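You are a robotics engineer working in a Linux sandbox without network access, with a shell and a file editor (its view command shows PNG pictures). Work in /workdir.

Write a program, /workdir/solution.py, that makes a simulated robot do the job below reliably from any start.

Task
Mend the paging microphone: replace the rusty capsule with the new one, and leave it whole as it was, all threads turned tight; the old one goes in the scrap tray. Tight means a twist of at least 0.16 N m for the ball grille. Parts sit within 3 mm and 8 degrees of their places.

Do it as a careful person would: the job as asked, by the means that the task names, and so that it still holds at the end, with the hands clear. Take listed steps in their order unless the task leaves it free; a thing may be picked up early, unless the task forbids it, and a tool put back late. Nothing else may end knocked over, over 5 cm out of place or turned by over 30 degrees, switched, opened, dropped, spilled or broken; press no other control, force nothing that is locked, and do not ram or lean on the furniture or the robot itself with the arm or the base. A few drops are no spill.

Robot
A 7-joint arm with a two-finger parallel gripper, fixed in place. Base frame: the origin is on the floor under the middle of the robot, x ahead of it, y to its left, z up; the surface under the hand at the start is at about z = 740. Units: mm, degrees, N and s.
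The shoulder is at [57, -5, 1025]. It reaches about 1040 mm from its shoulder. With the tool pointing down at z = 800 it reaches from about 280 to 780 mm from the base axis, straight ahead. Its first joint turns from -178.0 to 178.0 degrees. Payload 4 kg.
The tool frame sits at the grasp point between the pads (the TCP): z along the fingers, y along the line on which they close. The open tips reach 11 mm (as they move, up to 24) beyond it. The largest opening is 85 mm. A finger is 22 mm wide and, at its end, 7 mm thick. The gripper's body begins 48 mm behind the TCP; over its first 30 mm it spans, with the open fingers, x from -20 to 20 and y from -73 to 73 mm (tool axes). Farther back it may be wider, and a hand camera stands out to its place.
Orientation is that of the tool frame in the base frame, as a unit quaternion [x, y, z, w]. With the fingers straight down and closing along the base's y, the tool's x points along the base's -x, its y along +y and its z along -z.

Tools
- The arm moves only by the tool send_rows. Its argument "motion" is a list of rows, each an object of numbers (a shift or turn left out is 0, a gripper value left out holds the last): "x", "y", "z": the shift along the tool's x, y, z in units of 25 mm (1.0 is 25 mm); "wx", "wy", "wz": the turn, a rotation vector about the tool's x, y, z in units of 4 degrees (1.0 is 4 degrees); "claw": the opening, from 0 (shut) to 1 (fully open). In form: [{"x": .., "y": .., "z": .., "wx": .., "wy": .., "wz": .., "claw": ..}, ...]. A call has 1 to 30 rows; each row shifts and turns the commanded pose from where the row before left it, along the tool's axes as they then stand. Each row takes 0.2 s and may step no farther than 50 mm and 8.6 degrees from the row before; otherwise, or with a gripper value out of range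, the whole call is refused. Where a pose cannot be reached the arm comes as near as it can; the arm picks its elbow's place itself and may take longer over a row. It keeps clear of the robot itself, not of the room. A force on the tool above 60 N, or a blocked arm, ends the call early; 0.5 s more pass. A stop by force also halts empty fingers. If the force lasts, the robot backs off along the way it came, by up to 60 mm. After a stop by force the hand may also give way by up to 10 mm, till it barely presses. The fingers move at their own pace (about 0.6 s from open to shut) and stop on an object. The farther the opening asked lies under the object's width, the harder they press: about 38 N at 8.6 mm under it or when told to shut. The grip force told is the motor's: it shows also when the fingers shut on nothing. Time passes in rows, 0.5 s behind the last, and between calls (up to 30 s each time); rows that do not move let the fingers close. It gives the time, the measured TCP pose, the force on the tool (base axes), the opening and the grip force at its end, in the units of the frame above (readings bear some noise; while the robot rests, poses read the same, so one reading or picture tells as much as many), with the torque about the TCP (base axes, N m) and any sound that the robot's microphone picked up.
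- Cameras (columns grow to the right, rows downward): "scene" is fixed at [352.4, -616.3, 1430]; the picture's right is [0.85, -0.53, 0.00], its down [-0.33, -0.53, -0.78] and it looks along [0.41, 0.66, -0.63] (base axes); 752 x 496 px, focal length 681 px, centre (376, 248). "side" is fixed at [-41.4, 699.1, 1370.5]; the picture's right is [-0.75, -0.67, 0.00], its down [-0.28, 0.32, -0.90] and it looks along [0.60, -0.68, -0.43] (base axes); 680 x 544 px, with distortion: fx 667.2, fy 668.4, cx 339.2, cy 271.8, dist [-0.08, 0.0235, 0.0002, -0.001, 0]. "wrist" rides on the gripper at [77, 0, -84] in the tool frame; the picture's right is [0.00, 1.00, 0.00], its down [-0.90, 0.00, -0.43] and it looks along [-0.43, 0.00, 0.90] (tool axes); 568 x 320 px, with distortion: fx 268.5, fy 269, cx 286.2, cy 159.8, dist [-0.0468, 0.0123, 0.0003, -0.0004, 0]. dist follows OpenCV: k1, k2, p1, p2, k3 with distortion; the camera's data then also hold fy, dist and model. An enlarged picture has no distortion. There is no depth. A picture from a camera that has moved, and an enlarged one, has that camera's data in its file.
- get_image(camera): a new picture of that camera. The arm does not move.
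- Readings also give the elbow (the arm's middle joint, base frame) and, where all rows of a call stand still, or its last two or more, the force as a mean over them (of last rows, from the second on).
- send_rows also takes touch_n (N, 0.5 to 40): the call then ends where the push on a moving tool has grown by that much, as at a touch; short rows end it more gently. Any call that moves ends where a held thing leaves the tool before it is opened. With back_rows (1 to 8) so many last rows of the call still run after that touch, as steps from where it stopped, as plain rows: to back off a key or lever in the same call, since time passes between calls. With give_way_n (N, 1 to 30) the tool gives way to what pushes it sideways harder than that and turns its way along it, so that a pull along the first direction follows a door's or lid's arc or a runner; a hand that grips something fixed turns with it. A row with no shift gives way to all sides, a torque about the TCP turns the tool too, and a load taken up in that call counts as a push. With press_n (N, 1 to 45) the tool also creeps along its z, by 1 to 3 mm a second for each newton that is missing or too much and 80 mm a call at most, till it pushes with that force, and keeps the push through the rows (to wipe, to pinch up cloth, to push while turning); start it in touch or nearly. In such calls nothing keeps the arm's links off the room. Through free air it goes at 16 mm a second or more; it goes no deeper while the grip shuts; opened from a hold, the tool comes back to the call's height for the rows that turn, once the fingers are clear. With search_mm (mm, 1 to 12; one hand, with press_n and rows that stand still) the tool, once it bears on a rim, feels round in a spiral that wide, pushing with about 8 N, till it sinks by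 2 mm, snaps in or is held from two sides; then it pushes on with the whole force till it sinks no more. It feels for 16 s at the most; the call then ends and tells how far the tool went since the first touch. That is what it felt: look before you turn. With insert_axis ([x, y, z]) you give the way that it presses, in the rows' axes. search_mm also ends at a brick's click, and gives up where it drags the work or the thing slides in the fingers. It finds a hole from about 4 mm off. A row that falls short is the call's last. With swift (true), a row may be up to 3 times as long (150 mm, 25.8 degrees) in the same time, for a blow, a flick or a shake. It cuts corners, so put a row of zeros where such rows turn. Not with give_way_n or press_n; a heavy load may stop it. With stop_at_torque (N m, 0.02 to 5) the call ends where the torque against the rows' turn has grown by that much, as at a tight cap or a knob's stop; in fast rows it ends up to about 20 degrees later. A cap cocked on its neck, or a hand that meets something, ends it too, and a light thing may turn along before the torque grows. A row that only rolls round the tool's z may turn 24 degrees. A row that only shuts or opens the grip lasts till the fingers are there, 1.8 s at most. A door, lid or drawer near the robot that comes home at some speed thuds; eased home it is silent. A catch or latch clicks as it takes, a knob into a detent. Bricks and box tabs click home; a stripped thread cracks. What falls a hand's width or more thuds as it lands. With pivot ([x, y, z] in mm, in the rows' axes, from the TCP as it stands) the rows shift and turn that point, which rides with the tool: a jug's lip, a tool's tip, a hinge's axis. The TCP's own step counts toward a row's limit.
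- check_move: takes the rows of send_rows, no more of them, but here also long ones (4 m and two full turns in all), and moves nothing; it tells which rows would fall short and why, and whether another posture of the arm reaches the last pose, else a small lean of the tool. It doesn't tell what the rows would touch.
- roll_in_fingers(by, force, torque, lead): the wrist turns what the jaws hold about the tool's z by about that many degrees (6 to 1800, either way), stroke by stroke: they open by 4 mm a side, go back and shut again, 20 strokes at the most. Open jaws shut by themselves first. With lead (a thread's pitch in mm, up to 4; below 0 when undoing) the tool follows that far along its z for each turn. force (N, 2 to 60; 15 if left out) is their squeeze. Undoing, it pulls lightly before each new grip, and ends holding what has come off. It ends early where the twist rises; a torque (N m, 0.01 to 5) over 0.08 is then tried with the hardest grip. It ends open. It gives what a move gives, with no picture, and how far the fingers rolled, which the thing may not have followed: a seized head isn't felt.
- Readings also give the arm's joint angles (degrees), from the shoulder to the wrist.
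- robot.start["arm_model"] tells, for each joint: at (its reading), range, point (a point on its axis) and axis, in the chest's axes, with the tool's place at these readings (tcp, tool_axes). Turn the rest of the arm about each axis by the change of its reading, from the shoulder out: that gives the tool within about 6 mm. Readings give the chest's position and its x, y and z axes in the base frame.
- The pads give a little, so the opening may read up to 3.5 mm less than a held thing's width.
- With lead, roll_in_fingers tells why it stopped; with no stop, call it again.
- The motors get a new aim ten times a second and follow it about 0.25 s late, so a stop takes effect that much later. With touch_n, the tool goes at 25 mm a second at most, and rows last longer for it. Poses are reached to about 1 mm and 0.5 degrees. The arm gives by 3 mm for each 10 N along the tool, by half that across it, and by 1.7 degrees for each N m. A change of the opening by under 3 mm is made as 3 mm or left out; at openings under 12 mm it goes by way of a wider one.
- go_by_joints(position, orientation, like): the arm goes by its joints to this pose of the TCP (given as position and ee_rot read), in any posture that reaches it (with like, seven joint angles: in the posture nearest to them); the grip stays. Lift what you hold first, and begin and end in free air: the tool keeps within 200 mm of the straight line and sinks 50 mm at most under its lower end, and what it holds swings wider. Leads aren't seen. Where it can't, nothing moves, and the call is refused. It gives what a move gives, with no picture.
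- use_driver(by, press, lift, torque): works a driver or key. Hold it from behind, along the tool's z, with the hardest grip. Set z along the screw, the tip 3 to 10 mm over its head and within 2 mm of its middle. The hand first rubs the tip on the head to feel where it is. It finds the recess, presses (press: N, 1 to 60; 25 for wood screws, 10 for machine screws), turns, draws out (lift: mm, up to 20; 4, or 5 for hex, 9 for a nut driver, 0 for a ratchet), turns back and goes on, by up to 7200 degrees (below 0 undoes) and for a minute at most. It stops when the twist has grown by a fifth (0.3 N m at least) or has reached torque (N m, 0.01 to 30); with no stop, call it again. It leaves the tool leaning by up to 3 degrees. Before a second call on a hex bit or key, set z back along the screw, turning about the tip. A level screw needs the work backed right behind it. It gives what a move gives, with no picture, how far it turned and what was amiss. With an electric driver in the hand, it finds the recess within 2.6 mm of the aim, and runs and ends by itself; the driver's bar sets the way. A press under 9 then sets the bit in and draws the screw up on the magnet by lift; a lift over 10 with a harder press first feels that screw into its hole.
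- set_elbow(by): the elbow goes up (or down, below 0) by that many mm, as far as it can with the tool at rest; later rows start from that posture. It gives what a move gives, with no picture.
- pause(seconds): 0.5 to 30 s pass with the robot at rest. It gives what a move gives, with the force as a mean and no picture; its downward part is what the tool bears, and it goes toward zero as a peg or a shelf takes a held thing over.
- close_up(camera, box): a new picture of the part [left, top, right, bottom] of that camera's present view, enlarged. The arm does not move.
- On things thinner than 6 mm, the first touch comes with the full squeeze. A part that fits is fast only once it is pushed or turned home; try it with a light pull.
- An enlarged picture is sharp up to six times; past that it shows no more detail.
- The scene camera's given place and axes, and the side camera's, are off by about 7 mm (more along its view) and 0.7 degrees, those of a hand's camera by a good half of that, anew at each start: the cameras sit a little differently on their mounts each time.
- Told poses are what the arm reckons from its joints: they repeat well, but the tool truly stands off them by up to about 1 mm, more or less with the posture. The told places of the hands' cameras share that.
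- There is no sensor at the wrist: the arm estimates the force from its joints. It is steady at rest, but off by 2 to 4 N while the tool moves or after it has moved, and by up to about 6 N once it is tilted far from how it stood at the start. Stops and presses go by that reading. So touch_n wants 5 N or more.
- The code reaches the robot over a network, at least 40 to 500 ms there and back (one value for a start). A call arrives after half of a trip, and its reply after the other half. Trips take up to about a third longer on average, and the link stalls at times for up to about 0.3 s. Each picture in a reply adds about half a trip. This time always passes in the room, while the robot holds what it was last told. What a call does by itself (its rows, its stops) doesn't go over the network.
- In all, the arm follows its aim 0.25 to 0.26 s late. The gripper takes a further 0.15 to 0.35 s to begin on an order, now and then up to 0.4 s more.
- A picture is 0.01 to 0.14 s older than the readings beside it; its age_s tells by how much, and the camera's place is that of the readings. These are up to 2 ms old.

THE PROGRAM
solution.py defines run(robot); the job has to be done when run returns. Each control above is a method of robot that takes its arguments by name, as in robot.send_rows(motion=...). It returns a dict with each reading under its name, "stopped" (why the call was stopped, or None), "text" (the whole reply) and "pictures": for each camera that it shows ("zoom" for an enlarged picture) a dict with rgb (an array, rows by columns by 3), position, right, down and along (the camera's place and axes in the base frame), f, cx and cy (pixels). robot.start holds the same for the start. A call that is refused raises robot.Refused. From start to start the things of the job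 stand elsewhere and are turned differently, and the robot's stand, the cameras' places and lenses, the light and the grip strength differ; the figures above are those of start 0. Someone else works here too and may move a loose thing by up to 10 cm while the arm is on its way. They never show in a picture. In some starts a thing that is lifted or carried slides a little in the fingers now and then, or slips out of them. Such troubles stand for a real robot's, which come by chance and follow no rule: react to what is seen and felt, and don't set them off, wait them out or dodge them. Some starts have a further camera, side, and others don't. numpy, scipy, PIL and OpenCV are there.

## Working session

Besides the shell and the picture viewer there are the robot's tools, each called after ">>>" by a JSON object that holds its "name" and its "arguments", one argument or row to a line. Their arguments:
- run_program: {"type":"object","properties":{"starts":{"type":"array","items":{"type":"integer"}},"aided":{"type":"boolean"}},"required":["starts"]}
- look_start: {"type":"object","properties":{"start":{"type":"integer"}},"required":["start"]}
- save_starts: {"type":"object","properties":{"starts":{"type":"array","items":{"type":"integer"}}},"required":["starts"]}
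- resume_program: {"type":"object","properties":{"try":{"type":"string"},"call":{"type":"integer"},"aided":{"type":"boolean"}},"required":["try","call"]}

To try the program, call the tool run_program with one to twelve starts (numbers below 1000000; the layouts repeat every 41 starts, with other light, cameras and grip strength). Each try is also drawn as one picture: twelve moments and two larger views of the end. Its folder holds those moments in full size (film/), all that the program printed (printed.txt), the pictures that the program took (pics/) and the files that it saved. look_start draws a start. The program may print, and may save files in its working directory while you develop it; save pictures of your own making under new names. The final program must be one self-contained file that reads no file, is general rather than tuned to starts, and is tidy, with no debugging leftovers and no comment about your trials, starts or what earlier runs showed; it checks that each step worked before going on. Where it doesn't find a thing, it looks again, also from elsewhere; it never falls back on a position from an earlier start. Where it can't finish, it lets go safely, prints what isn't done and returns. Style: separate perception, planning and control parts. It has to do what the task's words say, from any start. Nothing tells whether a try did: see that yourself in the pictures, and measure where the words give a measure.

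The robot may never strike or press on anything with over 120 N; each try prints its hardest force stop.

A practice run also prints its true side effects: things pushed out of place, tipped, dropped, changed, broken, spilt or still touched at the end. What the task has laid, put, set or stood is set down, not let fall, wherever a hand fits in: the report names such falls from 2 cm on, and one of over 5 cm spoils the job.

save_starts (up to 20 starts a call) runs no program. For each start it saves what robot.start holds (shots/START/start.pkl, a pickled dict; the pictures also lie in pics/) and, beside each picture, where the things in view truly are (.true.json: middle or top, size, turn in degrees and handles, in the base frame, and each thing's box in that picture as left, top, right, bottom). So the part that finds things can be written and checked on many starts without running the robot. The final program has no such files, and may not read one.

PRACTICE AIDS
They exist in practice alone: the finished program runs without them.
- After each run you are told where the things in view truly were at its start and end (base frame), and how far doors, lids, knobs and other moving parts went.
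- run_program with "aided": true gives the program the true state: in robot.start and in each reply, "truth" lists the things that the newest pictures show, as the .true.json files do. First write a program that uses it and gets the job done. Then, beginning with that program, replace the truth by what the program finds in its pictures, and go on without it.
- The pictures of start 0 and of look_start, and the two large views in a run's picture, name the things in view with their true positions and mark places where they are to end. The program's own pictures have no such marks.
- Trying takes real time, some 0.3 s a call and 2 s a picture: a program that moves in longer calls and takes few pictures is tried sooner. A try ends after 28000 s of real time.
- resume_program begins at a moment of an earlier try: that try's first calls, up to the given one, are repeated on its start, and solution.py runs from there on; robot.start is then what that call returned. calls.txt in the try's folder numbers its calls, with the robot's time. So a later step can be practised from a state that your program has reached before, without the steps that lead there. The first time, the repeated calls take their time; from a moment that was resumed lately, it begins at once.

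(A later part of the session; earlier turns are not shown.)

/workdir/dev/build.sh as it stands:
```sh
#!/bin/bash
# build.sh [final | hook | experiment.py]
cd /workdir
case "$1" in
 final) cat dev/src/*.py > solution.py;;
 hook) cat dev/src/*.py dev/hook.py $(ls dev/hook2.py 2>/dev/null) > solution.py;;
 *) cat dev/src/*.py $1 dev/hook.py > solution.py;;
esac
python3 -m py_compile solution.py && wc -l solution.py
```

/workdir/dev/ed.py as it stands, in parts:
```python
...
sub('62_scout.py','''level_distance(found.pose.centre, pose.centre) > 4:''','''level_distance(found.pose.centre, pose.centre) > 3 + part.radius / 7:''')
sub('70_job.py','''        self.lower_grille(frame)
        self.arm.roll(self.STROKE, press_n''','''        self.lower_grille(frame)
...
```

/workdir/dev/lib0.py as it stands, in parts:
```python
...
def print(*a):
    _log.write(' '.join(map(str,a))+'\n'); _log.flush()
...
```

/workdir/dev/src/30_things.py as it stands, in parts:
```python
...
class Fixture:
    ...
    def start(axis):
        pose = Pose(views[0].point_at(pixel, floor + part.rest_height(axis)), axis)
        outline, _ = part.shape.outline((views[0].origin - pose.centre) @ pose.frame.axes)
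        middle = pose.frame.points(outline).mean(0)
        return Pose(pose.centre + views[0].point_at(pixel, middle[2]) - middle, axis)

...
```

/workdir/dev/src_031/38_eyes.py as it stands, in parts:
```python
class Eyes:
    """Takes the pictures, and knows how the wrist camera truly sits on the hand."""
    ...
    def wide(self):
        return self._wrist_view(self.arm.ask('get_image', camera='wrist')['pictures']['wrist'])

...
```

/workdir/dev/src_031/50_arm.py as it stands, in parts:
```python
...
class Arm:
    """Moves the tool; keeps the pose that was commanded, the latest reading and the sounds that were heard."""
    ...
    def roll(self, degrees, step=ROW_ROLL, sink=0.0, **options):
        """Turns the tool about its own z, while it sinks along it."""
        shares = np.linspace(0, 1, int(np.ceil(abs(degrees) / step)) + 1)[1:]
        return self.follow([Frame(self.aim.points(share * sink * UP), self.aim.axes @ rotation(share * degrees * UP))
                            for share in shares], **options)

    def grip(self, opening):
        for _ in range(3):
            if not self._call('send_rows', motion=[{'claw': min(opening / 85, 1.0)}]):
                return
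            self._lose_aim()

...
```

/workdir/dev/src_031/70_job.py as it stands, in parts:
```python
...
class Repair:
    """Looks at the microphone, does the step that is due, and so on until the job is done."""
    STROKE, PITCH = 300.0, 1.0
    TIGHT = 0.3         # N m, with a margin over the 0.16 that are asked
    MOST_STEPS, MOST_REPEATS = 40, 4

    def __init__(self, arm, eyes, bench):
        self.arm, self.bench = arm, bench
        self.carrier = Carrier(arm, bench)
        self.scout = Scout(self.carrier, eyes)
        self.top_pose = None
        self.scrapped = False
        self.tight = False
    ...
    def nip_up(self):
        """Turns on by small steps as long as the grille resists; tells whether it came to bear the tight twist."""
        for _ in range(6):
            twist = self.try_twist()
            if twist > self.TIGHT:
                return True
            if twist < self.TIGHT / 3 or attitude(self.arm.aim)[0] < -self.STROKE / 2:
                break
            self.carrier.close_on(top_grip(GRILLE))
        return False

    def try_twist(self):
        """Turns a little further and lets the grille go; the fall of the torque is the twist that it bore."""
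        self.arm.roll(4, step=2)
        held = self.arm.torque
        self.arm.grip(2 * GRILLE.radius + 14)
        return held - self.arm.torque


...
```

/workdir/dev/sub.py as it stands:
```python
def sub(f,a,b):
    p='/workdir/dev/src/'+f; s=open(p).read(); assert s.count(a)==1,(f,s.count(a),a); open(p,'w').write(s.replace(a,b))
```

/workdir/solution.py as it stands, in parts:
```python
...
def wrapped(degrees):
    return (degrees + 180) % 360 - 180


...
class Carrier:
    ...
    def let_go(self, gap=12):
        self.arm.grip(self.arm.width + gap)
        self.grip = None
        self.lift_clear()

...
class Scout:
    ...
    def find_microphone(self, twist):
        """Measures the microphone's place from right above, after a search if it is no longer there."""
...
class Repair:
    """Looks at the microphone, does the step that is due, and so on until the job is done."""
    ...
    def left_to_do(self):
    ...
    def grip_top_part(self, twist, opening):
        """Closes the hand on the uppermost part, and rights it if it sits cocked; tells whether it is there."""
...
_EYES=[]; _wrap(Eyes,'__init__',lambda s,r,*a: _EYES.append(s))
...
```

>>> {"name": "run_program", "arguments": {
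  "starts": [164,165,166,167,168,169,170,171,172,173,174,175],
  "aided": true
}}

```text
start 164: the program ran to its end; ended at 514 s after 269 calls; force stops 0; side effects: none; picture: runs/040_start164/film.png
truly, at the start (base frame, mm): new capsule middle [696.0, -209.0, 759.0], turned 106.0 degrees; ball grille middle [685.0, -120.0, 863.0], turned -90.0 degrees; scrap tray top [690.0, 50.0, 753.0], turned -90.0 degrees
truly, at the end (base frame, mm): new capsule middle [686.0, -120.0, 855.0], turned -145.0 degrees; ball grille middle [686.0, -120.0, 863.0], turned 36.0 degrees; rusty capsule middle [689.0, 51.0, 768.0], turned -79.0 degrees; scrap tray top [690.0, 50.0, 753.0], turned -90.0 degrees; paging microphone middle [686.0, -120.0, 797.0], turned -90.0 degrees; microphone board middle [730.0, -120.0, 744.0], turned -90.0 degrees; capsule holder middle [690.0, -270.0, 754.0], turned -90.0 degrees; scrap tray middle [690.0, 50.0, 760.0], turned -90.0 degrees
The microphone is mended.

start 165: the program ran to its end; ended at 556 s after 325 calls; force stops 0; side effects: none; picture: runs/040_start165/film.png
truly, at the start (base frame, mm): new capsule middle [586.0, 16.0, 759.0], turned -128.0 degrees; ball grille middle [585.0, -70.0, 863.0], turned -90.0 degrees; scrap tray top [590.0, 100.0, 753.0], turned -90.0 degrees
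truly, at the end (base frame, mm): new capsule middle [585.0, -71.0, 855.0], turned -155.0 degrees; ball grille middle [585.0, -71.0, 863.0], turned -22.0 degrees; rusty capsule middle [589.0, 100.0, 768.0], turned -72.0 degrees; scrap tray top [590.0, 100.0, 753.0], turned -90.0 degrees; paging microphone middle [585.0, -71.0, 797.0], turned -90.0 degrees; microphone board middle [630.0, -70.0, 744.0], turned -90.0 degrees; capsule holder middle [590.0, -220.0, 754.0], turned -90.0 degrees; scrap tray middle [590.0, 100.0, 760.0], turned -90.0 degrees
Mishap: the new capsule has been moved
The microphone is mended.

start 166: the program ran to its end; ended at 627 s after 292 calls; force stops 0; side effects: none; picture: runs/040_start166/film.png
truly, at the start (base frame, mm): new capsule middle [649.0, -335.0, 759.0], turned 12.0 degrees; ball grille middle [635.0, -220.0, 863.0], turned -90.0 degrees; scrap tray top [640.0, -50.0, 753.0], turned -90.0 degrees
truly, at the end (base frame, mm): new capsule middle [636.0, -220.0, 855.0], turned 77.0 degrees; ball grille middle [636.0, -220.0, 863.0], turned -52.0 degrees; rusty capsule middle [639.0, -51.0, 768.0], turned -69.0 degrees; scrap tray top [641.0, -50.0, 753.0], turned -90.0 degrees; paging microphone middle [636.0, -220.0, 797.0], turned -90.0 degrees; microphone board middle [681.0, -220.0, 744.0], turned -90.0 degrees; capsule holder middle [641.0, -370.0, 754.0], turned -90.0 degrees; scrap tray middle [641.0, -50.0, 760.0], turned -90.0 degrees
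The microphone is mended.

start 167: the program ran to its end; ended at 485 s after 268 calls; force stops 0; side effects: none; picture: runs/040_start167/film.png
truly, at the start (base frame, mm): new capsule middle [690.0, -320.0, 769.0], turned -90.0 degrees; ball grille middle [685.0, -170.0, 863.0], turned -90.0 degrees; scrap tray top [690.0, 0.0, 753.0], turned -90.0 degrees
truly, at the end (base frame, mm): new capsule middle [685.0, -170.0, 855.0], turned -80.0 degrees; ball grille middle [685.0, -170.0, 863.0], turned -54.0 degrees; rusty capsule middle [689.0, 2.0, 768.0], turned -78.0 degrees; scrap tray top [690.0, 0.0, 753.0], turned -90.0 degrees; paging microphone middle [685.0, -170.0, 797.0], turned -90.0 degrees; microphone board middle [730.0, -170.0, 744.0], turned -90.0 degrees; capsule holder middle [690.0, -319.0, 754.0], turned -90.0 degrees; scrap tray middle [690.0, 0.0, 760.0], turned -90.0 degrees
The microphone is mended.

start 168: the program ran to its end; ended at 660 s after 347 calls; force stops 0; side effects: none; picture: runs/040_start168/film.png
truly, at the start (base frame, mm): new capsule middle [690.0, -292.0, 759.0], turned -96.0 degrees; ball grille middle [685.0, -220.0, 863.0], turned -90.0 degrees; scrap tray top [690.0, -50.0, 753.0], turned -90.0 degrees
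truly, at the end (base frame, mm): new capsule middle [686.0, -221.0, 855.0], turned -58.0 degrees; ball grille middle [686.0, -221.0, 863.0], turned -46.0 degrees; rusty capsule middle [690.0, -51.0, 768.0], turned -71.0 degrees; scrap tray top [690.0, -50.0, 753.0], turned -90.0 degrees; paging microphone middle [686.0, -221.0, 797.0], turned -90.0 degrees; microphone board middle [730.0, -220.0, 744.0], turned -90.0 degrees; capsule holder middle [690.0, -370.0, 754.0], turned -90.0 degrees; scrap tray middle [690.0, -50.0, 760.0], turned -90.0 degrees
Mishap: the new capsule has been moved
Mishap: stopped in row 5: the held thing left the tool; the commanded pose is now the measured one
The microphone is mended.

start 169: the program ran to its end; ended at 521 s after 261 calls; force stops 0; side effects: none; picture: runs/040_start169/film.png
truly, at the start (base frame, mm): new capsule middle [690.0, -270.0, 769.0], turned -90.0 degrees; ball grille middle [685.0, -120.0, 863.0], turned -90.0 degrees; scrap tray top [690.0, 50.0, 753.0], turned -90.0 degrees; scrap tray middle [690.0, 50.0, 760.0], turned -90.0 degrees; paging microphone middle [685.0, -120.0, 797.0], turned -90.0 degrees
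truly, at the end (base frame, mm): new capsule middle [684.0, -120.0, 855.0], turned -81.0 degrees; ball grille middle [684.0, -120.0, 863.0], turned -27.0 degrees; rusty capsule middle [689.0, 50.0, 768.0], turned -79.0 degrees; scrap tray top [690.0, 50.0, 753.0], turned -90.0 degrees; paging microphone middle [684.0, -120.0, 797.0], turned -91.0 degrees; microphone board middle [730.0, -120.0, 744.0], turned -90.0 degrees; capsule holder middle [690.0, -270.0, 754.0], turned -90.0 degrees; scrap tray middle [690.0, 50.0, 760.0], turned -90.0 degrees
The microphone is mended.

start 170: the program ran to its end; ended at 468 s after 272 calls; force stops 0; side effects: none; picture: runs/040_start170/film.png
truly, at the start (base frame, mm): new capsule middle [590.0, -320.0, 769.0], turned -90.0 degrees; ball grille middle [585.0, -170.0, 863.0], turned -90.0 degrees; scrap tray top [590.0, 0.0, 753.0], turned -90.0 degrees; paging microphone middle [585.0, -170.0, 797.0], turned -90.0 degrees; microphone board middle [630.0, -170.0, 744.0], turned -90.0 degrees; capsule holder middle [590.0, -320.0, 754.0], turned -90.0 degrees; scrap tray middle [590.0, 0.0, 760.0], turned -90.0 degrees; microphone leaflet middle [907.0, -180.0, 873.0], turned -88.0 degrees
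truly, at the end (base frame, mm): new capsule middle [584.0, -169.0, 855.0], turned -80.0 degrees; ball grille middle [584.0, -169.0, 863.0], turned -44.0 degrees; rusty capsule middle [588.0, 2.0, 768.0], turned -75.0 degrees; scrap tray top [590.0, 0.0, 753.0], turned -90.0 degrees; paging microphone middle [584.0, -169.0, 797.0], turned -90.0 degrees; microphone board middle [630.0, -170.0, 744.0], turned -90.0 degrees; capsule holder middle [590.0, -319.0, 754.0], turned -90.0 degrees; scrap tray middle [590.0, 0.0, 760.0], turned -90.0 degrees
The microphone is mended.

start 171: the program ran to its end; ended at 496 s after 276 calls; force stops 0; side effects: none; picture: runs/040_start171/film.png
truly, at the start (base frame, mm): new capsule middle [613.0, -342.0, 759.0], turned 94.0 degrees; ball grille middle [585.0, -120.0, 863.0], turned -90.0 degrees; scrap tray top [590.0, 50.0, 753.0], turned -90.0 degrees; capsule holder middle [590.0, -270.0, 754.0], turned -90.0 degrees; paging microphone middle [585.0, -120.0, 797.0], turned -90.0 degrees
truly, at the end (base frame, mm): new capsule middle [586.0, -120.0, 855.0], turned 99.0 degrees; ball grille middle [586.0, -120.0, 863.0], turned 23.0 degrees; rusty capsule middle [589.0, 50.0, 768.0], turned -67.0 degrees; scrap tray top [590.0, 50.0, 753.0], turned -90.0 degrees; paging microphone middle [586.0, -120.0, 797.0], turned -90.0 degrees; microphone board middle [630.0, -120.0, 744.0], turned -90.0 degrees; capsule holder middle [591.0, -270.0, 754.0], turned -90.0 degrees; scrap tray middle [590.0, 50.0, 760.0], turned -90.0 degrees
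The microphone is mended.

start 172: the program ran to its end; ended at 661 s after 307 calls; force stops 0; side effects: none; picture: runs/040_start172/film.png
truly, at the start (base frame, mm): new capsule middle [690.0, -320.0, 769.0], turned -90.0 degrees; ball grille middle [685.0, -170.0, 863.0], turned -90.0 degrees; scrap tray top [690.0, 0.0, 753.0], turned -90.0 degrees; paging microphone middle [685.0, -170.0, 797.0], turned -90.0 degrees
truly, at the end (base frame, mm): new capsule middle [684.0, -170.0, 855.0], turned -81.0 degrees; ball grille middle [684.0, -170.0, 863.0], turned -124.0 degrees; rusty capsule middle [689.0, 1.0, 768.0], turned -75.0 degrees; scrap tray top [690.0, 0.0, 753.0], turned -90.0 degrees; paging microphone middle [684.0, -170.0, 797.0], turned -91.0 degrees; microphone board middle [730.0, -170.0, 744.0], turned -90.0 degrees; capsule holder middle [689.0, -320.0, 754.0], turned -90.0 degrees; scrap tray middle [690.0, 0.0, 760.0], turned -90.0 degrees
Mishap: stopped in row 1: the held thing left the tool; the commanded pose is now the measured one
The microphone is mended.

start 173: the program ran to its end; ended at 472 s after 266 calls; force stops 0; side effects: none; picture: runs/040_start173/film.png
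truly, at the start (base frame, mm): new capsule middle [540.0, -320.0, 769.0], turned -90.0 degrees; ball grille middle [535.0, -170.0, 863.0], turned -90.0 degrees; scrap tray top [540.0, 0.0, 753.0], turned -90.0 degrees; scrap tray middle [540.0, 0.0, 760.0], turned -90.0 degrees; paging microphone middle [535.0, -170.0, 797.0], turned -90.0 degrees; microphone board middle [580.0, -170.0, 744.0], turned -90.0 degrees
truly, at the end (base frame, mm): new capsule middle [535.0, -169.0, 855.0], turned -80.0 degrees; ball grille middle [535.0, -169.0, 863.0], turned -73.0 degrees; rusty capsule middle [539.0, 1.0, 768.0], turned -70.0 degrees; scrap tray top [540.0, 0.0, 753.0], turned -90.0 degrees; paging microphone middle [535.0, -169.0, 797.0], turned -90.0 degrees; microphone board middle [580.0, -170.0, 744.0], turned -90.0 degrees; capsule holder middle [540.0, -319.0, 754.0], turned -90.0 degrees; scrap tray middle [540.0, 0.0, 760.0], turned -90.0 degrees
The microphone is mended.

start 174: the program ran to its end; ended at 534 s after 306 calls; force stops 0; side effects: none; picture: runs/040_start174/film.png
truly, at the start (base frame, mm): new capsule middle [632.0, -497.0, 759.0], turned 34.0 degrees; ball grille middle [635.0, -270.0, 863.0], turned -90.0 degrees; scrap tray top [640.0, -100.0, 753.0], turned -90.0 degrees
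truly, at the end (base frame, mm): new capsule middle [635.0, -270.0, 855.0], turned -118.0 degrees; ball grille middle [635.0, -270.0, 863.0], turned -54.0 degrees; rusty capsule middle [638.0, -99.0, 768.0], turned -75.0 degrees; scrap tray top [640.0, -100.0, 753.0], turned -90.0 degrees; paging microphone middle [635.0, -270.0, 797.0], turned -91.0 degrees; microphone board middle [680.0, -270.0, 744.0], turned -90.0 degrees; capsule holder middle [640.0, -420.0, 754.0], turned -90.0 degrees; scrap tray middle [640.0, -100.0, 760.0], turned -90.0 degrees
Mishap: stopped in row 1: the held thing left the tool; the commanded pose is now the measured one
The microphone is mended.

start 175: the program ran to its end; ended at 518 s after 274 calls; force stops 0; side effects: none; picture: runs/040_start175/film.png
truly, at the start (base frame, mm): new capsule middle [703.0, -318.0, 759.0], turned 54.0 degrees; ball grille middle [685.0, -220.0, 863.0], turned -90.0 degrees; scrap tray top [690.0, -50.0, 753.0], turned -90.0 degrees; scrap tray middle [690.0, -50.0, 760.0], turned -90.0 degrees
truly, at the end (base frame, mm): new capsule middle [685.0, -220.0, 855.0], turned 82.0 degrees; ball grille middle [685.0, -220.0, 863.0], turned -45.0 degrees; rusty capsule middle [690.0, -50.0, 768.0], turned -71.0 degrees; scrap tray top [690.0, -50.0, 753.0], turned -90.0 degrees; paging microphone middle [685.0, -220.0, 797.0], turned -90.0 degrees; microphone board middle [730.0, -220.0, 744.0], turned -90.0 degrees; capsule holder middle [690.0, -370.0, 754.0], turned -90.0 degrees; scrap tray middle [690.0, -50.0, 760.0], turned -90.0 degrees
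The microphone is mended.
```

```bash
cd /workdir; dev/lg.sh 040 | cut -c1-330
```

```text
== 040_start164 >off 
   # inhand ball grille [0. 0. 4.] [-0. -0. -1.] slide [ 0.4 0.2 -0.9] tilt 0 7 >off 
   # inhand foam liner [ 0. 0. 14.5] [-0. -0. -1.] slide [ 0.1 0.7 -2.9] tilt 0 1 >off 
   # inhand rusty capsule [ 0. 0. 20.] [-0. -0. -1.] slide [0.2 0.1 5.4] tilt 0 0 low5.2 >capsule (sl75 le18 tw131 ro0.17 op34) >press >foam >grille 
   # inhand ball grille [-0.2 -0. 4.4] [-0. -0. -1.] slide [ 0.3 -1.1 0. ] tilt 0 5 low7.2 T0.36 | mic  686. -120.  797. -90.0
== 040_start165 >off >off >off >capsule (sl90E le1 tw116 ro0.02 op49) >capsule (sl75 le15 tw69 ro0.00 op34) 
   !! MISHAP in look_again the new capsule has been moved >capsule 
   # examine new capsule [446. -67. 750.] -> None (sl60 le30 tw70 ro0.00 op34) >press >foam LT >grille T0.03 T0.8 | mic 585. -71. 797. -90.0
== 040_start166 >off >off >off >capsule (sl90E le10 tw-65 ro0.01 op45) >capsule (sl60 le30 tw72 ro0.00 op34) low3.9 >press >foam LT >grille low6.5 T0.78 | mic  636. -220.  797. -90.0
== 040_start167 >off >off >off >capsule >press >foam >grille low3.9 T0.25 T0.29 T0.31 | mic  685. -170.  797. -90.0
== 040_start168 >off >off >off >capsule (sl90E le1 tw-72 ro0.01 op45) >capsule (sl60 le29 tw-71 ro0.00 op34) 
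   !! MISHAP in look_again the new capsule has been moved >capsule 
   # examine new capsule [ 546.5 -221.9 750. ] -> None (sl60 le31 tw-126 ro0.00 op34) >press >foam 
   !! MISHAP in fit_foam stopped in row 5: the held thing left the tool; the commanded pose is now the measured one >foam >grille low6.4 T0.24 T0.81 | mic  686. -221.  797. -90.0
== 040_start169 >off >off >off >capsule >press >foam >grille T0.85 | mic  684. -120.  797. -91.0
== 040_start170 >off >off >off >capsule >press >foam LT >grille T0.29 T0.3 T0.2 T0.37 | mic  584. -169.  797. -90.0
== 040_start171 >off 
   # inhand ball grille [0. 0. 4.] [-0. -0. -1.] slide [ 0.3 -0.1 2.7] tilt 0 0 >off 
   # inhand foam liner [ 0. 0. 14.5] [-0. -0. -1.] slide [-0.6 0.4 -3.8] tilt 0 0 low-4.2 >off >capsule (sl75 le15 tw122 ro0.00 op34) >press >foam >grille low6.6 T0.27 T0.27 T0.34 | mic  586. -120.  797. -90.0
== 040_start172 >off >off >off >capsule >press >foam 
   !! MISHAP in fit_foam stopped in row 1: the held thing left the tool; the commanded pose is now the measured one low-4.3 >foam LT >grille low6.9 T0.29 T0.23 T0.22 T0.89 | mic  684. -170.  797. -91.0
== 040_start173 >off >off >off >capsule >press >foam LT >grille low6.8 T0.16 T0.31 | mic  535. -169.  797. -90.0
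== 040_start174 >off >off >off >capsule (sl40 le50 tw49 ro0.00 op34) >press >foam 
   !! MISHAP in fit_foam stopped in row 1: the held thing left the tool; the commanded pose is now the measured one low-3.4 >foam LT >grille low3.4 T0.0 T0.02 T0.79 | mic  635. -270.  797. -91.0
== 040_start175 >off >off >off >capsule (sl40 le50 tw74 ro0.00 op34) >press >foam LT >grille low3.4 T0.04 T0.04 T0.32 | mic  685. -220.  797. -90.0
```

```bash
cd /workdir; grep -B4 -A3 "# twist" runs/040_start175/log.txt | sed 's/ q \[[^]]*\]//' | cut -c1-170 | tail -22
cat > dev/e19.py <<'E'
def run(robot):
    a=Arm(robot); e=Eyes(a,robot.start['pictures'])
    def note(*x):
        e.wide(); T=ROBOT.truth; print(*x,'grille',T['ball grille']['yaw'],T['ball grille']['centre'][2],'mic',T.get('paging microphone',{}).get('yaw'),end=' | ')
    note('start')
    def step(d):
        a.grip(0); t0=a.torque; a.roll(d,step=2); held=a.torque; a.grip(66); note(d,round(held-a.torque,2))
    for i in range(10): step(4)
    print()
    for i in range(12): step(-4)
E
dev/build.sh dev/e19.py
```

```text
  [245] n2  t 471.0 p [685.4, -220.4, 871.6] tw133 le0 F [-0.5, 0.9, -2.2] Tz 0.08 w 51.3 35.5 
  [246] n1 claw66.0  t 472.3 p [685.4, -220.4, 871.7] tw133 le0 F [-0.42, 0.85, -2.22] Tz 0.04 w 66.0 0.0 
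# twist 0.04
  [247] n1 claw66.0  t 473.2 p [685.4, -220.4, 871.6] tw133 le0 F [-0.34, 0.84, -2.19] Tz 0.06 w 66.0 0.1 
  [248] n1  t 474.2 p [685.5, -220.5, 871.7] tw150 le0 F [0.4, -0.1, -2.5] Tz 0.08 w 66.0 0.0 
  [249] n1  t 475.1 p [684.7, -219.5, 869.0] tw150 le0 F [-1.0, -0.2, 0.8] Tz 0.05 w 66.0 0.1 
  [250] n1 claw0.0  t 476.9 p [684.7, -219.4, 869.2] tw150 le0 F [-0.77, 0.16, 0.86] Tz 0.02 w 50.8 36.0 
  [251] n30 {'stop_at_torque': 0.3} t 482.4 p [685.5, -219.7, 869.2] tw77 le0 F [0.7, 2.6, 1.0] Tz 0.21 w 50.8 35.9 ST 19: the torque grew by the amount asked; 
  [252] n2  t 483.5 p [685.5, -219.7, 869.2] tw73 le0 F [0.2, 3.5, -1.1] Tz 0.41 w 50.8 35.3 
  [253] n1 claw66.0  t 484.6 p [685.5, -219.8, 869.2] tw73 le0 F [-0.28, 3.19, -1.52] Tz 0.37 w 66.5 0.0 
# twist 0.04
  [254] n1 claw66.0  t 485.6 p [685.5, -219.7, 869.2] tw73 le0 F [-0.43, 3.08, -1.69] Tz 0.37 w 66.5 0.1 
  [255] n4  t 487.6 p [685.2, -220.1, 869.1] tw150 le0 F [1.4, 1.3, -1.1] Tz -0.01 w 66.5 0.0 
  [256] n1  t 488.5 p [685.4, -219.5, 869.0] tw150 le0 F [-1.1, 0.8, -2.1] Tz 0.13 w 66.5 0.0 
  [257] n1 claw0.0  t 490.3 p [685.0, -219.9, 869.2] tw150 le0 F [-0.82, 0.44, -1.33] Tz 0.15 w 51.5 35.4 
  [258] n30 {'stop_at_torque': 0.3} t 497.2 p [685.4, -219.9, 869.0] tw63 le0 F [-1.8, 1.0, -0.1] Tz -0.05 w 51.5 36.1 ST 24: the torque grew by the amount asked; 
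  [259] n2  t 498.3 p [685.4, -219.9, 869.0] tw60 le0 F [1.4, 1.2, -1.2] Tz 0.46 w 51.5 35.3 
  [260] n1 claw66.0  t 499.6 p [685.3, -219.8, 869.0] tw59 le0 F [1.47, 1.42, -1.45] Tz 0.14 w 66.5 0.0 
# twist 0.32
  [261] n1 claw78.5  t 500.9 p [685.3, -219.9, 869.1] tw59 le0 F [1.48, 1.48, -1.63] Tz 0.12 w 79.1 0.0 
  [262] n2  t 502.1 p [684.8, -219.9, 914.2] tw59 le0 F [0.9, 0.9, 0.2] Tz 0.11 w 79.1 0.0 
  [263] n1  t 503.0 p [685.9, -219.3, 930.1] tw59 le0 F [0.0, 1.1, -2.3] Tz 0.09 w 79.1 0.0 
1957 solution.py
```

>>> {"name": "resume_program", "arguments": {
  "try": "040_start175",
  "call": 257,
  "aided": true
}}

```text
start 175: the program ran to its end; ended at 592 s after 91 calls; force stops 0; side effects: none; picture: runs/041_start175/film.png
truly, at the start (base frame, mm): new capsule middle [703.0, -318.0, 759.0], turned 54.0 degrees; ball grille middle [685.0, -220.0, 863.0], turned -90.0 degrees; scrap tray top [690.0, -50.0, 753.0], turned -90.0 degrees; scrap tray middle [690.0, -50.0, 760.0], turned -90.0 degrees
truly, at the end (base frame, mm): new capsule middle [685.0, -220.0, 855.0], turned 83.0 degrees; ball grille middle [685.0, -220.0, 864.0], turned 52.0 degrees; rusty capsule middle [690.0, -50.0, 768.0], turned -71.0 degrees; scrap tray top [690.0, -50.0, 753.0], turned -90.0 degrees; paging microphone middle [685.0, -220.0, 797.0], turned -90.0 degrees; microphone board middle [730.0, -220.0, 744.0], turned -90.0 degrees; capsule holder middle [690.0, -370.0, 754.0], turned -90.0 degrees; scrap tray middle [690.0, -50.0, 760.0], turned -90.0 degrees; microphone leaflet middle [1000.0, -203.0, 873.0], turned -94.0 degrees
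start grille 44.0 864.0 mic -90.0 | 4 0.02 grille 40.0 864.0 mic -90.0 | 4 0.02 grille 36.0 864.0 mic -90.0 | 4 -0.17 grille 32.0 864.0 mic -90.0 | 4 0.03 grille 28.0 864.0 mic -90.0 | 4 0.02 grille 24.0 864.0 mic -90.0 | 4 0.02 grille 20.0 864.0 mic -90.0 | 4 0.05 grille 16.0 864.0 mic -90.0 | 4 0.02 grille 12.0 864.0 mic -90.0 | 4 0.01 grille 8.0 864.0 mic -90.0 | 4 0.01 grille 4.0 864.0 mic -90.0 | 
-4 -0.02 grille 8.0 864.0 mic -90.0 | -4 0.03 grille 12.0 864.0 mic -90.0 | -4 -0.04 grille 16.0 864.0 mic -90.0 | -4 -0.1 grille 20.0 864.0 mic -90.0 | -4 0.1 grille 24.0 864.0 mic -90.0 | -4 -0.01 grille 28.0 864.0 mic -90.0 | -4 0.0 grille 32.0 864.0 mic -90.0 | -4 -0.02 grille 36.0 864.0 mic -90.0 | -4 -0.03 grille 40.0 864.0 mic -90.0 | -4 0.04 grille 44.0 864.0 mic -90.0 | -4 -0.02 grille 48.0 864.0 mic -90.0 | -4 -0.17 grille 52.0 864.0 mic -90.0 |
```

```bash
cd /workdir; python3 - <<'E'
s=open('dev/e19.py').read()
s=s.replace("    for i in range(10): step(4)","    a.roll(72,4); a.grip(66); note('rolled')\n    for i in range(14): step(4)").replace("range(12): step(-4)","range(8): step(-4)")
s=s.replace("print(*x,'grille',T['ball grille']['yaw'],T['ball grille']['centre'][2],'mic',","print(*x,'g',T['ball grille']['yaw'],'m',")
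open('dev/e19.py','w').write(s)
E
dev/build.sh dev/e19.py
```

```text
1958 solution.py
```

>>> {"name": "resume_program", "arguments": {
  "try": "040_start175",
  "call": 257,
  "aided": true
}}

```text
start 175: the program ran to its end; ended at 599 s after 94 calls; force stops 0; side effects: none; picture: runs/042_start175/film.png
truly, at the start (base frame, mm): new capsule middle [703.0, -318.0, 759.0], turned 54.0 degrees; ball grille middle [685.0, -220.0, 863.0], turned -90.0 degrees; scrap tray top [690.0, -50.0, 753.0], turned -90.0 degrees; scrap tray middle [690.0, -50.0, 760.0], turned -90.0 degrees
truly, at the end (base frame, mm): ball grille middle [685.0, -219.0, 864.0], turned -17.0 degrees; rusty capsule middle [690.0, -49.0, 768.0], turned -71.0 degrees; scrap tray top [690.0, -50.0, 753.0], turned -90.0 degrees; paging microphone middle [685.0, -219.0, 797.0], turned -91.0 degrees; microphone board middle [730.0, -220.0, 744.0], turned -90.0 degrees; capsule holder middle [690.0, -370.0, 754.0], turned -90.0 degrees; scrap tray middle [690.0, -50.0, 760.0], turned -90.0 degrees; microphone leaflet middle [1000.0, -203.0, 873.0], turned -94.0 degrees
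start g 44.0 m -90.0 | rolled g -28.0 m -90.0 | 4 0.17 g -32.0 m -90.0 | 4 0.2 g -35.0 m -90.0 | 4 0.38 g -39.0 m -90.0 | 4 0.18 g -40.0 m -90.0 | 4 0.07 g -40.0 m -90.0 | 4 0.26 g -41.0 m -90.0 | 4 0.3 g -44.0 m -90.0 | 4 0.3 g -46.0 m -90.0 | 4 0.63 g -46.0 m -91.0 | 4 0.85 g -46.0 m -91.0 | 4 0.58 g -47.0 m -91.0 | 4 0.36 g -47.0 m -91.0 | 4 0.23 g -47.0 m -91.0 | 4 -0.14 g -47.0 m -91.0 | 
-4 -0.28 g -43.0 m -91.0 | -4 -0.27 g -40.0 m -91.0 | -4 -0.29 g -36.0 m -91.0 | -4 -0.24 g -32.0 m -91.0 | -4 -0.15 g -28.0 m -91.0 | -4 -0.09 g -24.0 m -91.0 | -4 -0.02 g -20.0 m -91.0 | -4 -0.25 g -17.0 m -91.0 |
```

```bash
cd /workdir; cat runs/0{2,3,4}*/log.txt | grep "^# twist" | awk '{printf "%.2f\n", int($3*20+100.5)/20-5}' | sort -n | uniq -c | awk '{printf "%s:%s ", $2,$1}'; echo
cd dev; python3 - <<'E'
from sub import sub
sub('70_job.py','''    TIGHT = 0.3         # N m, with a margin over the 0.16 that are asked
''','''    TIGHT = 0.24        # N m, with a margin over the 0.16 that are asked
''')
sub('70_job.py','''        """Turns on by small steps as long as the grille resists; tells whether it came to bear the tight twist."""
        for _ in range(6):
            twist = self.try_twist()
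            if twist > self.TIGHT:
                return True
''','''        """Turns on by small steps as long as the grille resists; tells whether it came to bear the tight twist.

        One reading may be far off, so it takes four of that twist, or else one that is twice as high.
        """
        tight_readings = 0
        for _ in range(10):
            twist = self.try_twist()
            tight_readings += twist > self.TIGHT
            if tight_readings == 4 or twist > 2 * self.TIGHT:
                return True
''')
E
cd ..; dev/build.sh hook
```

```text
0.00:22 0.05:21 0.10:5 0.15:9 0.20:25 0.25:40 0.30:53 0.35:12 0.40:4 0.45:2 0.50:2 0.55:7 0.60:4 0.65:6 0.70:2 0.75:7 0.80:8 0.85:8 0.90:2 
1999 solution.py
```

```bash
cd /workdir; cat > dev/hook4.py <<'E'
_wd=Repair.withdraw
def _withdraw(self):
    if not self.left_to_do():
        def rel():
            self.scout.find_microphone(55); _EYES[0].wide(); T=ROBOT.truth; return T['ball grille']['yaw']-T['paging microphone']['yaw']
        a=rel(); self.grip_top_part(100,85); self.arm.roll(26,3); self.carrier.let_go(); print('short of the hard stop by',wrapped(a-rel()))
    _wd(self)
Repair.withdraw=_withdraw
E
dev/build.sh hook; cat dev/hook4.py >> solution.py; python3 -m py_compile solution.py
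```

```text
1999 solution.py
```

>>> {"name": "run_program", "arguments": {
  "starts": [176,177,178,179,180,181,182,183,184,185,186,187],
  "aided": true
}}

```text
start 176: the program ran to its end; ended at 509 s after 277 calls; force stops 0; side effects: none; picture: runs/043_start176/film.png
truly, at the start (base frame, mm): new capsule middle [650.0, -306.0, 759.0], turned 52.0 degrees; ball grille middle [635.0, -120.0, 863.0], turned -90.0 degrees; scrap tray top [640.0, 50.0, 753.0], turned -90.0 degrees
truly, at the end (base frame, mm): new capsule middle [634.0, -121.0, 855.0], turned -101.0 degrees; ball grille middle [634.0, -121.0, 863.0], turned -38.0 degrees; rusty capsule middle [639.0, 50.0, 768.0], turned -78.0 degrees; scrap tray top [640.0, 50.0, 753.0], turned -90.0 degrees; paging microphone middle [634.0, -121.0, 797.0], turned -100.0 degrees; microphone board middle [680.0, -120.0, 744.0], turned -90.0 degrees; capsule holder middle [640.0, -270.0, 754.0], turned -90.0 degrees; scrap tray middle [640.0, 50.0, 760.0], turned -90.0 degrees
short of the hard stop by 0.0
The microphone is mended.

start 177: the program ran to its end; ended at 664 s after 335 calls; force stops 0; side effects: none; picture: runs/043_start177/film.png
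truly, at the start (base frame, mm): new capsule middle [689.0, -416.0, 759.0], turned -134.0 degrees; ball grille middle [685.0, -220.0, 863.0], turned -90.0 degrees; scrap tray top [690.0, -50.0, 753.0], turned -90.0 degrees; paging microphone middle [685.0, -220.0, 797.0], turned -90.0 degrees
truly, at the end (base frame, mm): new capsule middle [683.0, -220.0, 855.0], turned 77.0 degrees; ball grille middle [683.0, -220.0, 863.0], turned -10.0 degrees; rusty capsule middle [689.0, -50.0, 768.0], turned -71.0 degrees; scrap tray top [690.0, -50.0, 753.0], turned -90.0 degrees; paging microphone middle [683.0, -220.0, 797.0], turned -100.0 degrees; microphone board middle [730.0, -220.0, 744.0], turned -90.0 degrees; capsule holder middle [690.0, -370.0, 754.0], turned -90.0 degrees; scrap tray middle [690.0, -50.0, 760.0], turned -90.0 degrees
Mishap: the ball grille has been moved
short of the hard stop by 1.0
The microphone is mended.

start 178: the program ran to its end; ended at 523 s after 280 calls; force stops 0; side effects: none; picture: runs/043_start178/film.png
truly, at the start (base frame, mm): new capsule middle [601.0, -281.0, 759.0], turned 68.0 degrees; ball grille middle [585.0, -170.0, 863.0], turned -90.0 degrees; scrap tray top [590.0, 0.0, 753.0], turned -90.0 degrees; capsule holder middle [590.0, -320.0, 754.0], turned -90.0 degrees; paging microphone middle [585.0, -170.0, 797.0], turned -90.0 degrees; microphone board middle [630.0, -170.0, 744.0], turned -90.0 degrees; scrap tray middle [590.0, 0.0, 760.0], turned -90.0 degrees
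truly, at the end (base frame, mm): new capsule middle [583.0, -170.0, 855.0], turned -128.0 degrees; ball grille middle [583.0, -170.0, 863.0], turned -71.0 degrees; rusty capsule middle [589.0, 1.0, 768.0], turned -79.0 degrees; scrap tray top [590.0, 1.0, 753.0], turned -90.0 degrees; paging microphone middle [583.0, -170.0, 797.0], turned -97.0 degrees; microphone board middle [630.0, -169.0, 744.0], turned -90.0 degrees; capsule holder middle [590.0, -319.0, 754.0], turned -90.0 degrees; scrap tray middle [590.0, 1.0, 760.0], turned -90.0 degrees
short of the hard stop by 0.0
The microphone is mended.

start 179: the program ran to its end; ended at 637 s after 309 calls; force stops 0; side effects: none; picture: runs/043_start179/film.png
truly, at the start (base frame, mm): new capsule middle [652.0, -306.0, 759.0], turned 161.0 degrees; ball grille middle [635.0, -70.0, 863.0], turned -90.0 degrees; scrap tray top [640.0, 100.0, 753.0], turned -90.0 degrees; capsule holder middle [640.0, -220.0, 754.0], turned -90.0 degrees; paging microphone middle [635.0, -70.0, 797.0], turned -90.0 degrees
truly, at the end (base frame, mm): new capsule middle [634.0, -69.0, 855.0], turned -114.0 degrees; ball grille middle [634.0, -69.0, 863.0], turned -17.0 degrees; rusty capsule middle [639.0, 101.0, 768.0], turned -73.0 degrees; scrap tray top [640.0, 101.0, 753.0], turned -90.0 degrees; paging microphone middle [634.0, -69.0, 797.0], turned -91.0 degrees; microphone board middle [680.0, -69.0, 744.0], turned -90.0 degrees; capsule holder middle [640.0, -219.0, 754.0], turned -90.0 degrees; scrap tray middle [640.0, 101.0, 760.0], turned -90.0 degrees
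Mishap: the foam liner has been moved
short of the hard stop by -1.0
The microphone is mended.

start 180: the program ran to its end; ended at 579 s after 316 calls; force stops 0; side effects: none; picture: runs/043_start180/film.png
truly, at the start (base frame, mm): new capsule middle [701.0, -327.0, 759.0], turned 145.0 degrees; ball grille middle [685.0, -120.0, 863.0], turned -90.0 degrees; scrap tray top [690.0, 50.0, 753.0], turned -90.0 degrees; scrap tray middle [690.0, 50.0, 760.0], turned -90.0 degrees; paging microphone middle [685.0, -120.0, 797.0], turned -90.0 degrees
truly, at the end (base frame, mm): new capsule middle [686.0, -119.0, 855.0], turned -134.0 degrees; ball grille middle [686.0, -119.0, 863.0], turned -152.0 degrees; rusty capsule middle [691.0, 51.0, 768.0], turned -79.0 degrees; scrap tray top [690.0, 51.0, 753.0], turned -90.0 degrees; paging microphone middle [686.0, -119.0, 797.0], turned -91.0 degrees; microphone board middle [730.0, -119.0, 744.0], turned -90.0 degrees; capsule holder middle [690.0, -269.0, 754.0], turned -90.0 degrees; scrap tray middle [690.0, 51.0, 760.0], turned -90.0 degrees
short of the hard stop by 0.0
The microphone is mended.

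start 181: the program ran to its end; ended at 536 s after 320 calls; force stops 0; side effects: none; picture: runs/043_start181/film.png
truly, at the start (base frame, mm): new capsule middle [535.0, -380.0, 759.0], turned 119.0 degrees; ball grille middle [535.0, -170.0, 863.0], turned -90.0 degrees; scrap tray top [540.0, 0.0, 753.0], turned -90.0 degrees; scrap tray middle [540.0, 0.0, 760.0], turned -90.0 degrees; paging microphone middle [535.0, -170.0, 797.0], turned -90.0 degrees; microphone board middle [580.0, -170.0, 744.0], turned -90.0 degrees
truly, at the end (base frame, mm): new capsule middle [533.0, -171.0, 855.0], turned 74.0 degrees; ball grille middle [533.0, -171.0, 863.0], turned -72.0 degrees; rusty capsule middle [538.0, -1.0, 768.0], turned -70.0 degrees; scrap tray top [540.0, 0.0, 753.0], turned -90.0 degrees; paging microphone middle [533.0, -171.0, 797.0], turned -105.0 degrees; microphone board middle [580.0, -170.0, 744.0], turned -90.0 degrees; capsule holder middle [540.0, -320.0, 754.0], turned -90.0 degrees; scrap tray middle [540.0, 0.0, 760.0], turned -90.0 degrees
short of the hard stop by 0.0
The microphone is mended.

start 182: the program ran to its end; ended at 546 s after 290 calls; force stops 0; side effects: none; picture: runs/043_start182/film.png
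truly, at the start (base frame, mm): new capsule middle [590.0, -420.0, 769.0], turned -90.0 degrees; ball grille middle [585.0, -270.0, 863.0], turned -90.0 degrees; scrap tray top [590.0, -100.0, 753.0], turned -90.0 degrees; scrap tray middle [590.0, -100.0, 760.0], turned -90.0 degrees; paging microphone middle [585.0, -270.0, 797.0], turned -90.0 degrees; microphone board middle [630.0, -270.0, 744.0], turned -90.0 degrees
truly, at the end (base frame, mm): new capsule middle [584.0, -271.0, 855.0], turned -98.0 degrees; ball grille middle [584.0, -271.0, 863.0], turned 8.0 degrees; rusty capsule middle [589.0, -100.0, 768.0], turned -73.0 degrees; scrap tray top [590.0, -100.0, 753.0], turned -90.0 degrees; paging microphone middle [584.0, -271.0, 797.0], turned -97.0 degrees; microphone board middle [630.0, -270.0, 744.0], turned -90.0 degrees; capsule holder middle [590.0, -420.0, 754.0], turned -90.0 degrees; scrap tray middle [590.0, -100.0, 760.0], turned -90.0 degrees
short of the hard stop by 1.0
The microphone is mended.

start 183: the program ran to its end; ended at 746 s after 382 calls; force stops 0; side effects: none; picture: runs/043_start183/film.png
truly, at the start (base frame, mm): new capsule middle [643.0, -214.0, 759.0], turned 20.0 degrees; ball grille middle [635.0, -120.0, 863.0], turned -90.0 degrees; scrap tray top [640.0, 50.0, 753.0], turned -90.0 degrees; paging microphone middle [635.0, -120.0, 797.0], turned -90.0 degrees; capsule holder middle [640.0, -270.0, 754.0], turned -90.0 degrees; microphone board middle [680.0, -120.0, 744.0], turned -90.0 degrees; scrap tray middle [640.0, 50.0, 760.0], turned -90.0 degrees
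truly, at the end (base frame, mm): new capsule middle [635.0, -120.0, 855.0], turned -119.0 degrees; ball grille middle [635.0, -120.0, 863.0], turned -29.0 degrees; rusty capsule middle [639.0, 50.0, 768.0], turned -68.0 degrees; scrap tray top [640.0, 50.0, 753.0], turned -90.0 degrees; paging microphone middle [635.0, -120.0, 797.0], turned -91.0 degrees; microphone board middle [680.0, -120.0, 744.0], turned -90.0 degrees; capsule holder middle [640.0, -270.0, 754.0], turned -90.0 degrees; scrap tray middle [640.0, 50.0, 760.0], turned -90.0 degrees
Mishap: stopped in row 1: the held thing left the tool; the commanded pose is now the measured one
Mishap: the foam liner has been moved
Mishap: stopped in row 1: the held thing left the tool; the commanded pose is now the measured one
short of the hard stop by 1.0
The microphone is mended.

start 184: the program ran to its end; ended at 546 s after 284 calls; force stops 0; side effects: none; picture: runs/043_start184/film.png
truly, at the start (base frame, mm): new capsule middle [735.0, -155.0, 759.0], turned 66.0 degrees; ball grille middle [735.0, -70.0, 863.0], turned -90.0 degrees; scrap tray top [740.0, 100.0, 753.0], turned -90.0 degrees
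truly, at the end (base frame, mm): new capsule middle [735.0, -70.0, 855.0], turned -138.0 degrees; ball grille middle [735.0, -70.0, 863.0], turned 36.0 degrees; rusty capsule middle [740.0, 101.0, 768.0], turned -70.0 degrees; scrap tray top [740.0, 100.0, 753.0], turned -90.0 degrees; paging microphone middle [735.0, -70.0, 797.0], turned -92.0 degrees; microphone board middle [780.0, -70.0, 744.0], turned -90.0 degrees; capsule holder middle [740.0, -220.0, 754.0], turned -90.0 degrees; scrap tray middle [740.0, 100.0, 760.0], turned -90.0 degrees
short of the hard stop by 1.0
The microphone is mended.

start 185: the program ran to its end; ended at 551 s after 325 calls; force stops 0; side effects: none; picture: runs/043_start185/film.png
truly, at the start (base frame, mm): new capsule middle [631.0, -422.0, 759.0], turned 89.0 degrees; ball grille middle [635.0, -220.0, 863.0], turned -90.0 degrees; scrap tray top [640.0, -50.0, 753.0], turned -90.0 degrees; scrap tray middle [640.0, -50.0, 760.0], turned -90.0 degrees; paging microphone middle [635.0, -220.0, 797.0], turned -90.0 degrees
truly, at the end (base frame, mm): new capsule middle [635.0, -220.0, 855.0], turned 70.0 degrees; ball grille middle [635.0, -220.0, 863.0], turned -47.0 degrees; rusty capsule middle [639.0, -50.0, 768.0], turned -69.0 degrees; scrap tray top [640.0, -50.0, 753.0], turned -90.0 degrees; paging microphone middle [635.0, -220.0, 797.0], turned -91.0 degrees; microphone board middle [680.0, -220.0, 744.0], turned -90.0 degrees; capsule holder middle [640.0, -370.0, 754.0], turned -90.0 degrees; scrap tray middle [640.0, -50.0, 760.0], turned -90.0 degrees
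short of the hard stop by 0.0
The microphone is mended.

start 186: the program ran to its end; ended at 512 s after 280 calls; force stops 0; side effects: none; picture: runs/043_start186/film.png
truly, at the start (base frame, mm): new capsule middle [590.0, -320.0, 769.0], turned -90.0 degrees; ball grille middle [585.0, -170.0, 863.0], turned -90.0 degrees; scrap tray top [590.0, 0.0, 753.0], turned -90.0 degrees; capsule holder middle [590.0, -320.0, 754.0], turned -90.0 degrees
truly, at the end (base frame, mm): new capsule middle [583.0, -170.0, 855.0], turned -81.0 degrees; ball grille middle [583.0, -170.0, 863.0], turned -46.0 degrees; rusty capsule middle [589.0, 1.0, 768.0], turned -73.0 degrees; scrap tray top [590.0, 1.0, 753.0], turned -90.0 degrees; paging microphone middle [583.0, -170.0, 797.0], turned -92.0 degrees; microphone board middle [630.0, -169.0, 744.0], turned -90.0 degrees; capsule holder middle [590.0, -319.0, 754.0], turned -90.0 degrees; scrap tray middle [590.0, 1.0, 760.0], turned -90.0 degrees
short of the hard stop by 1.0
The microphone is mended.

start 187: the program ran to its end; ended at 505 s after 289 calls; force stops 0; side effects: none; picture: runs/043_start187/film.png
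truly, at the start (base frame, mm): new capsule middle [540.0, -220.0, 769.0], turned -90.0 degrees; ball grille middle [535.0, -70.0, 863.0], turned -90.0 degrees; scrap tray top [540.0, 100.0, 753.0], turned -90.0 degrees; scrap tray middle [540.0, 100.0, 760.0], turned -90.0 degrees
truly, at the end (base frame, mm): new capsule middle [533.0, -72.0, 855.0], turned -82.0 degrees; ball grille middle [533.0, -72.0, 863.0], turned -103.0 degrees; rusty capsule middle [538.0, 100.0, 768.0], turned -71.0 degrees; scrap tray top [540.0, 99.0, 753.0], turned -90.0 degrees; paging microphone middle [533.0, -72.0, 797.0], turned -92.0 degrees; microphone board middle [580.0, -71.0, 744.0], turned -90.0 degrees; capsule holder middle [539.0, -221.0, 754.0], turned -90.0 degrees; scrap tray middle [540.0, 99.0, 760.0], turned -90.0 degrees
short of the hard stop by 0.0
The microphone is mended.
```

```bash
cd /workdir; for d in runs/043_*; do echo -n "${d#runs/043_start}: "; grep -h "^# twist" $d/log.txt | awk '{printf "%s ",$3}'; grep "^# mic" $d/log.txt | tail -2 | head -1 | awk '{print "| mic", $NF}'; done; dev/lg.sh 043 | grep -E "^   (#|!!)" | cut -c1-200
```

```text
176: 0.66 | mic -90.0
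177: 0.66 | mic -94.0
178: 0.48 0.62 | mic -92.0
179: 0.04 0.02 0.63 | mic -90.0
180: 0.59 | mic -90.0
181: 0.04 0.16 0.22 0.35 0.57 | mic -90.0
182: 0.39 0.95 | mic -92.0
183: 0.1 0.13 0.14 0.23 0.14 0.28 0.35 0.66 | mic -91.0
184: 0.75 | mic -91.0
185: 0.34 0.21 0.07 0.67 | mic -90.0
186: 0.66 | mic -92.0
187: 0.02 0.28 0.34 0.85 | mic -90.0
   # inhand ball grille [0. 0. 4.] [-0. -0. -1.] slide [-0.4 -0.7 -0.5] tilt 0 5 >off >off >capsule (sl90 le10 tw-93 ro0.17 op34) >capsule (sl60 le30 tw72 ro0.00 op34) low4.1 >press >foam LT >grille 
   !! MISHAP in look_again the ball grille has been moved >grille 
   # examine ball grille [548.4 -96.3 765. ] -> None low3.1 T0.66 | mic  683. -220.  797. -100.0
   !! MISHAP in look_again the foam liner has been moved >foam 
   # examine foam liner [ 497.1 -185.6 754.5] -> None LT >grille low3.3 T0.04 T0.02 T0.63 | mic 634. -69. 797. -91.0
   # inhand ball grille [-0.6 0. 3.3] [-0. -0. -1.] slide [ 1.1 -0.6 0.6] tilt 0 8 low35.3 T0.39 T0.95 | mic  584. -271.  797. -97.0
   !! MISHAP in fit_foam stopped in row 1: the held thing left the tool; the commanded pose is now the measured one low-4.9 >foam 
   !! MISHAP in look_again the foam liner has been moved >foam 
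   !! MISHAP in fit_foam stopped in row 1: the held thing left the tool; the commanded pose is now the measured one low-4.0 >foam LT >grille low3.1 T0.1 T0.13 T0.14 T0.23 T0.14 T0.28 T0.35 T0.66 | mic
   # inhand ball grille [ 0.1 -0. 4. ] [-0. -0. -1.] slide [-0.2 0.2 -1. ] tilt 0 4 low6.3 T0.75 | mic 735. -70. 797. -92.0
```

```bash
cd /workdir; dev/build.sh final; rm -rf dev/src_044; cp -r dev/src dev/src_044; md5sum solution.py; awk 'length>120{print FILENAME": "FNR}' solution.py; python3 -m pyflakes solution.py 2>&1 | head; diff -r dev/src_031 dev/src | grep -c '^[<>]'; grep -nE "open\(|truth|pickle|print\(" solution.py; sed -n 1,32p solution.py
```

```text
1912 solution.py
698270626d3e83f75df0b43e9dd68090  solution.py
python3.13: No module named pyflakes
32
1648:        print(f'Mishap: {mishap}')
1907:        print(f'Nothing is done: {mishap}.')
1912:    print(f"Not done: {'; '.join(left)}." if left else 'The microphone is mended.')
"""Mends the paging microphone: grille off, foam off, rusty capsule to the scrap tray,
new capsule in, foam on, grille screwed tight.

Perception fits the outlines of the parts to pictures of the wrist camera and keeps a record of the bench.
Planning picks grasps, paths and places from that record. Control looks at the microphone, does the step
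that is due, and looks again, so that a step which has gone wrong is made good before the next one begins.

Lengths are in mm, angles in degrees, forces in N; places are in the base frame.
"""
import itertools
import re
from collections import Counter
from contextlib import suppress
from copy import copy
from dataclasses import dataclass, field, replace
from functools import cache
from typing import Callable

import cv2
import numpy as np
from scipy.spatial.transform import Rotation

# ======================================================================================
# Geometry
# ======================================================================================

UP = np.array([0.0, 0.0, 1.0])


def unit(v):
    v = np.asarray(v, float)
    return v / np.maximum(np.linalg.norm(v, axis=-1, keepdims=True), 1e-9)
```

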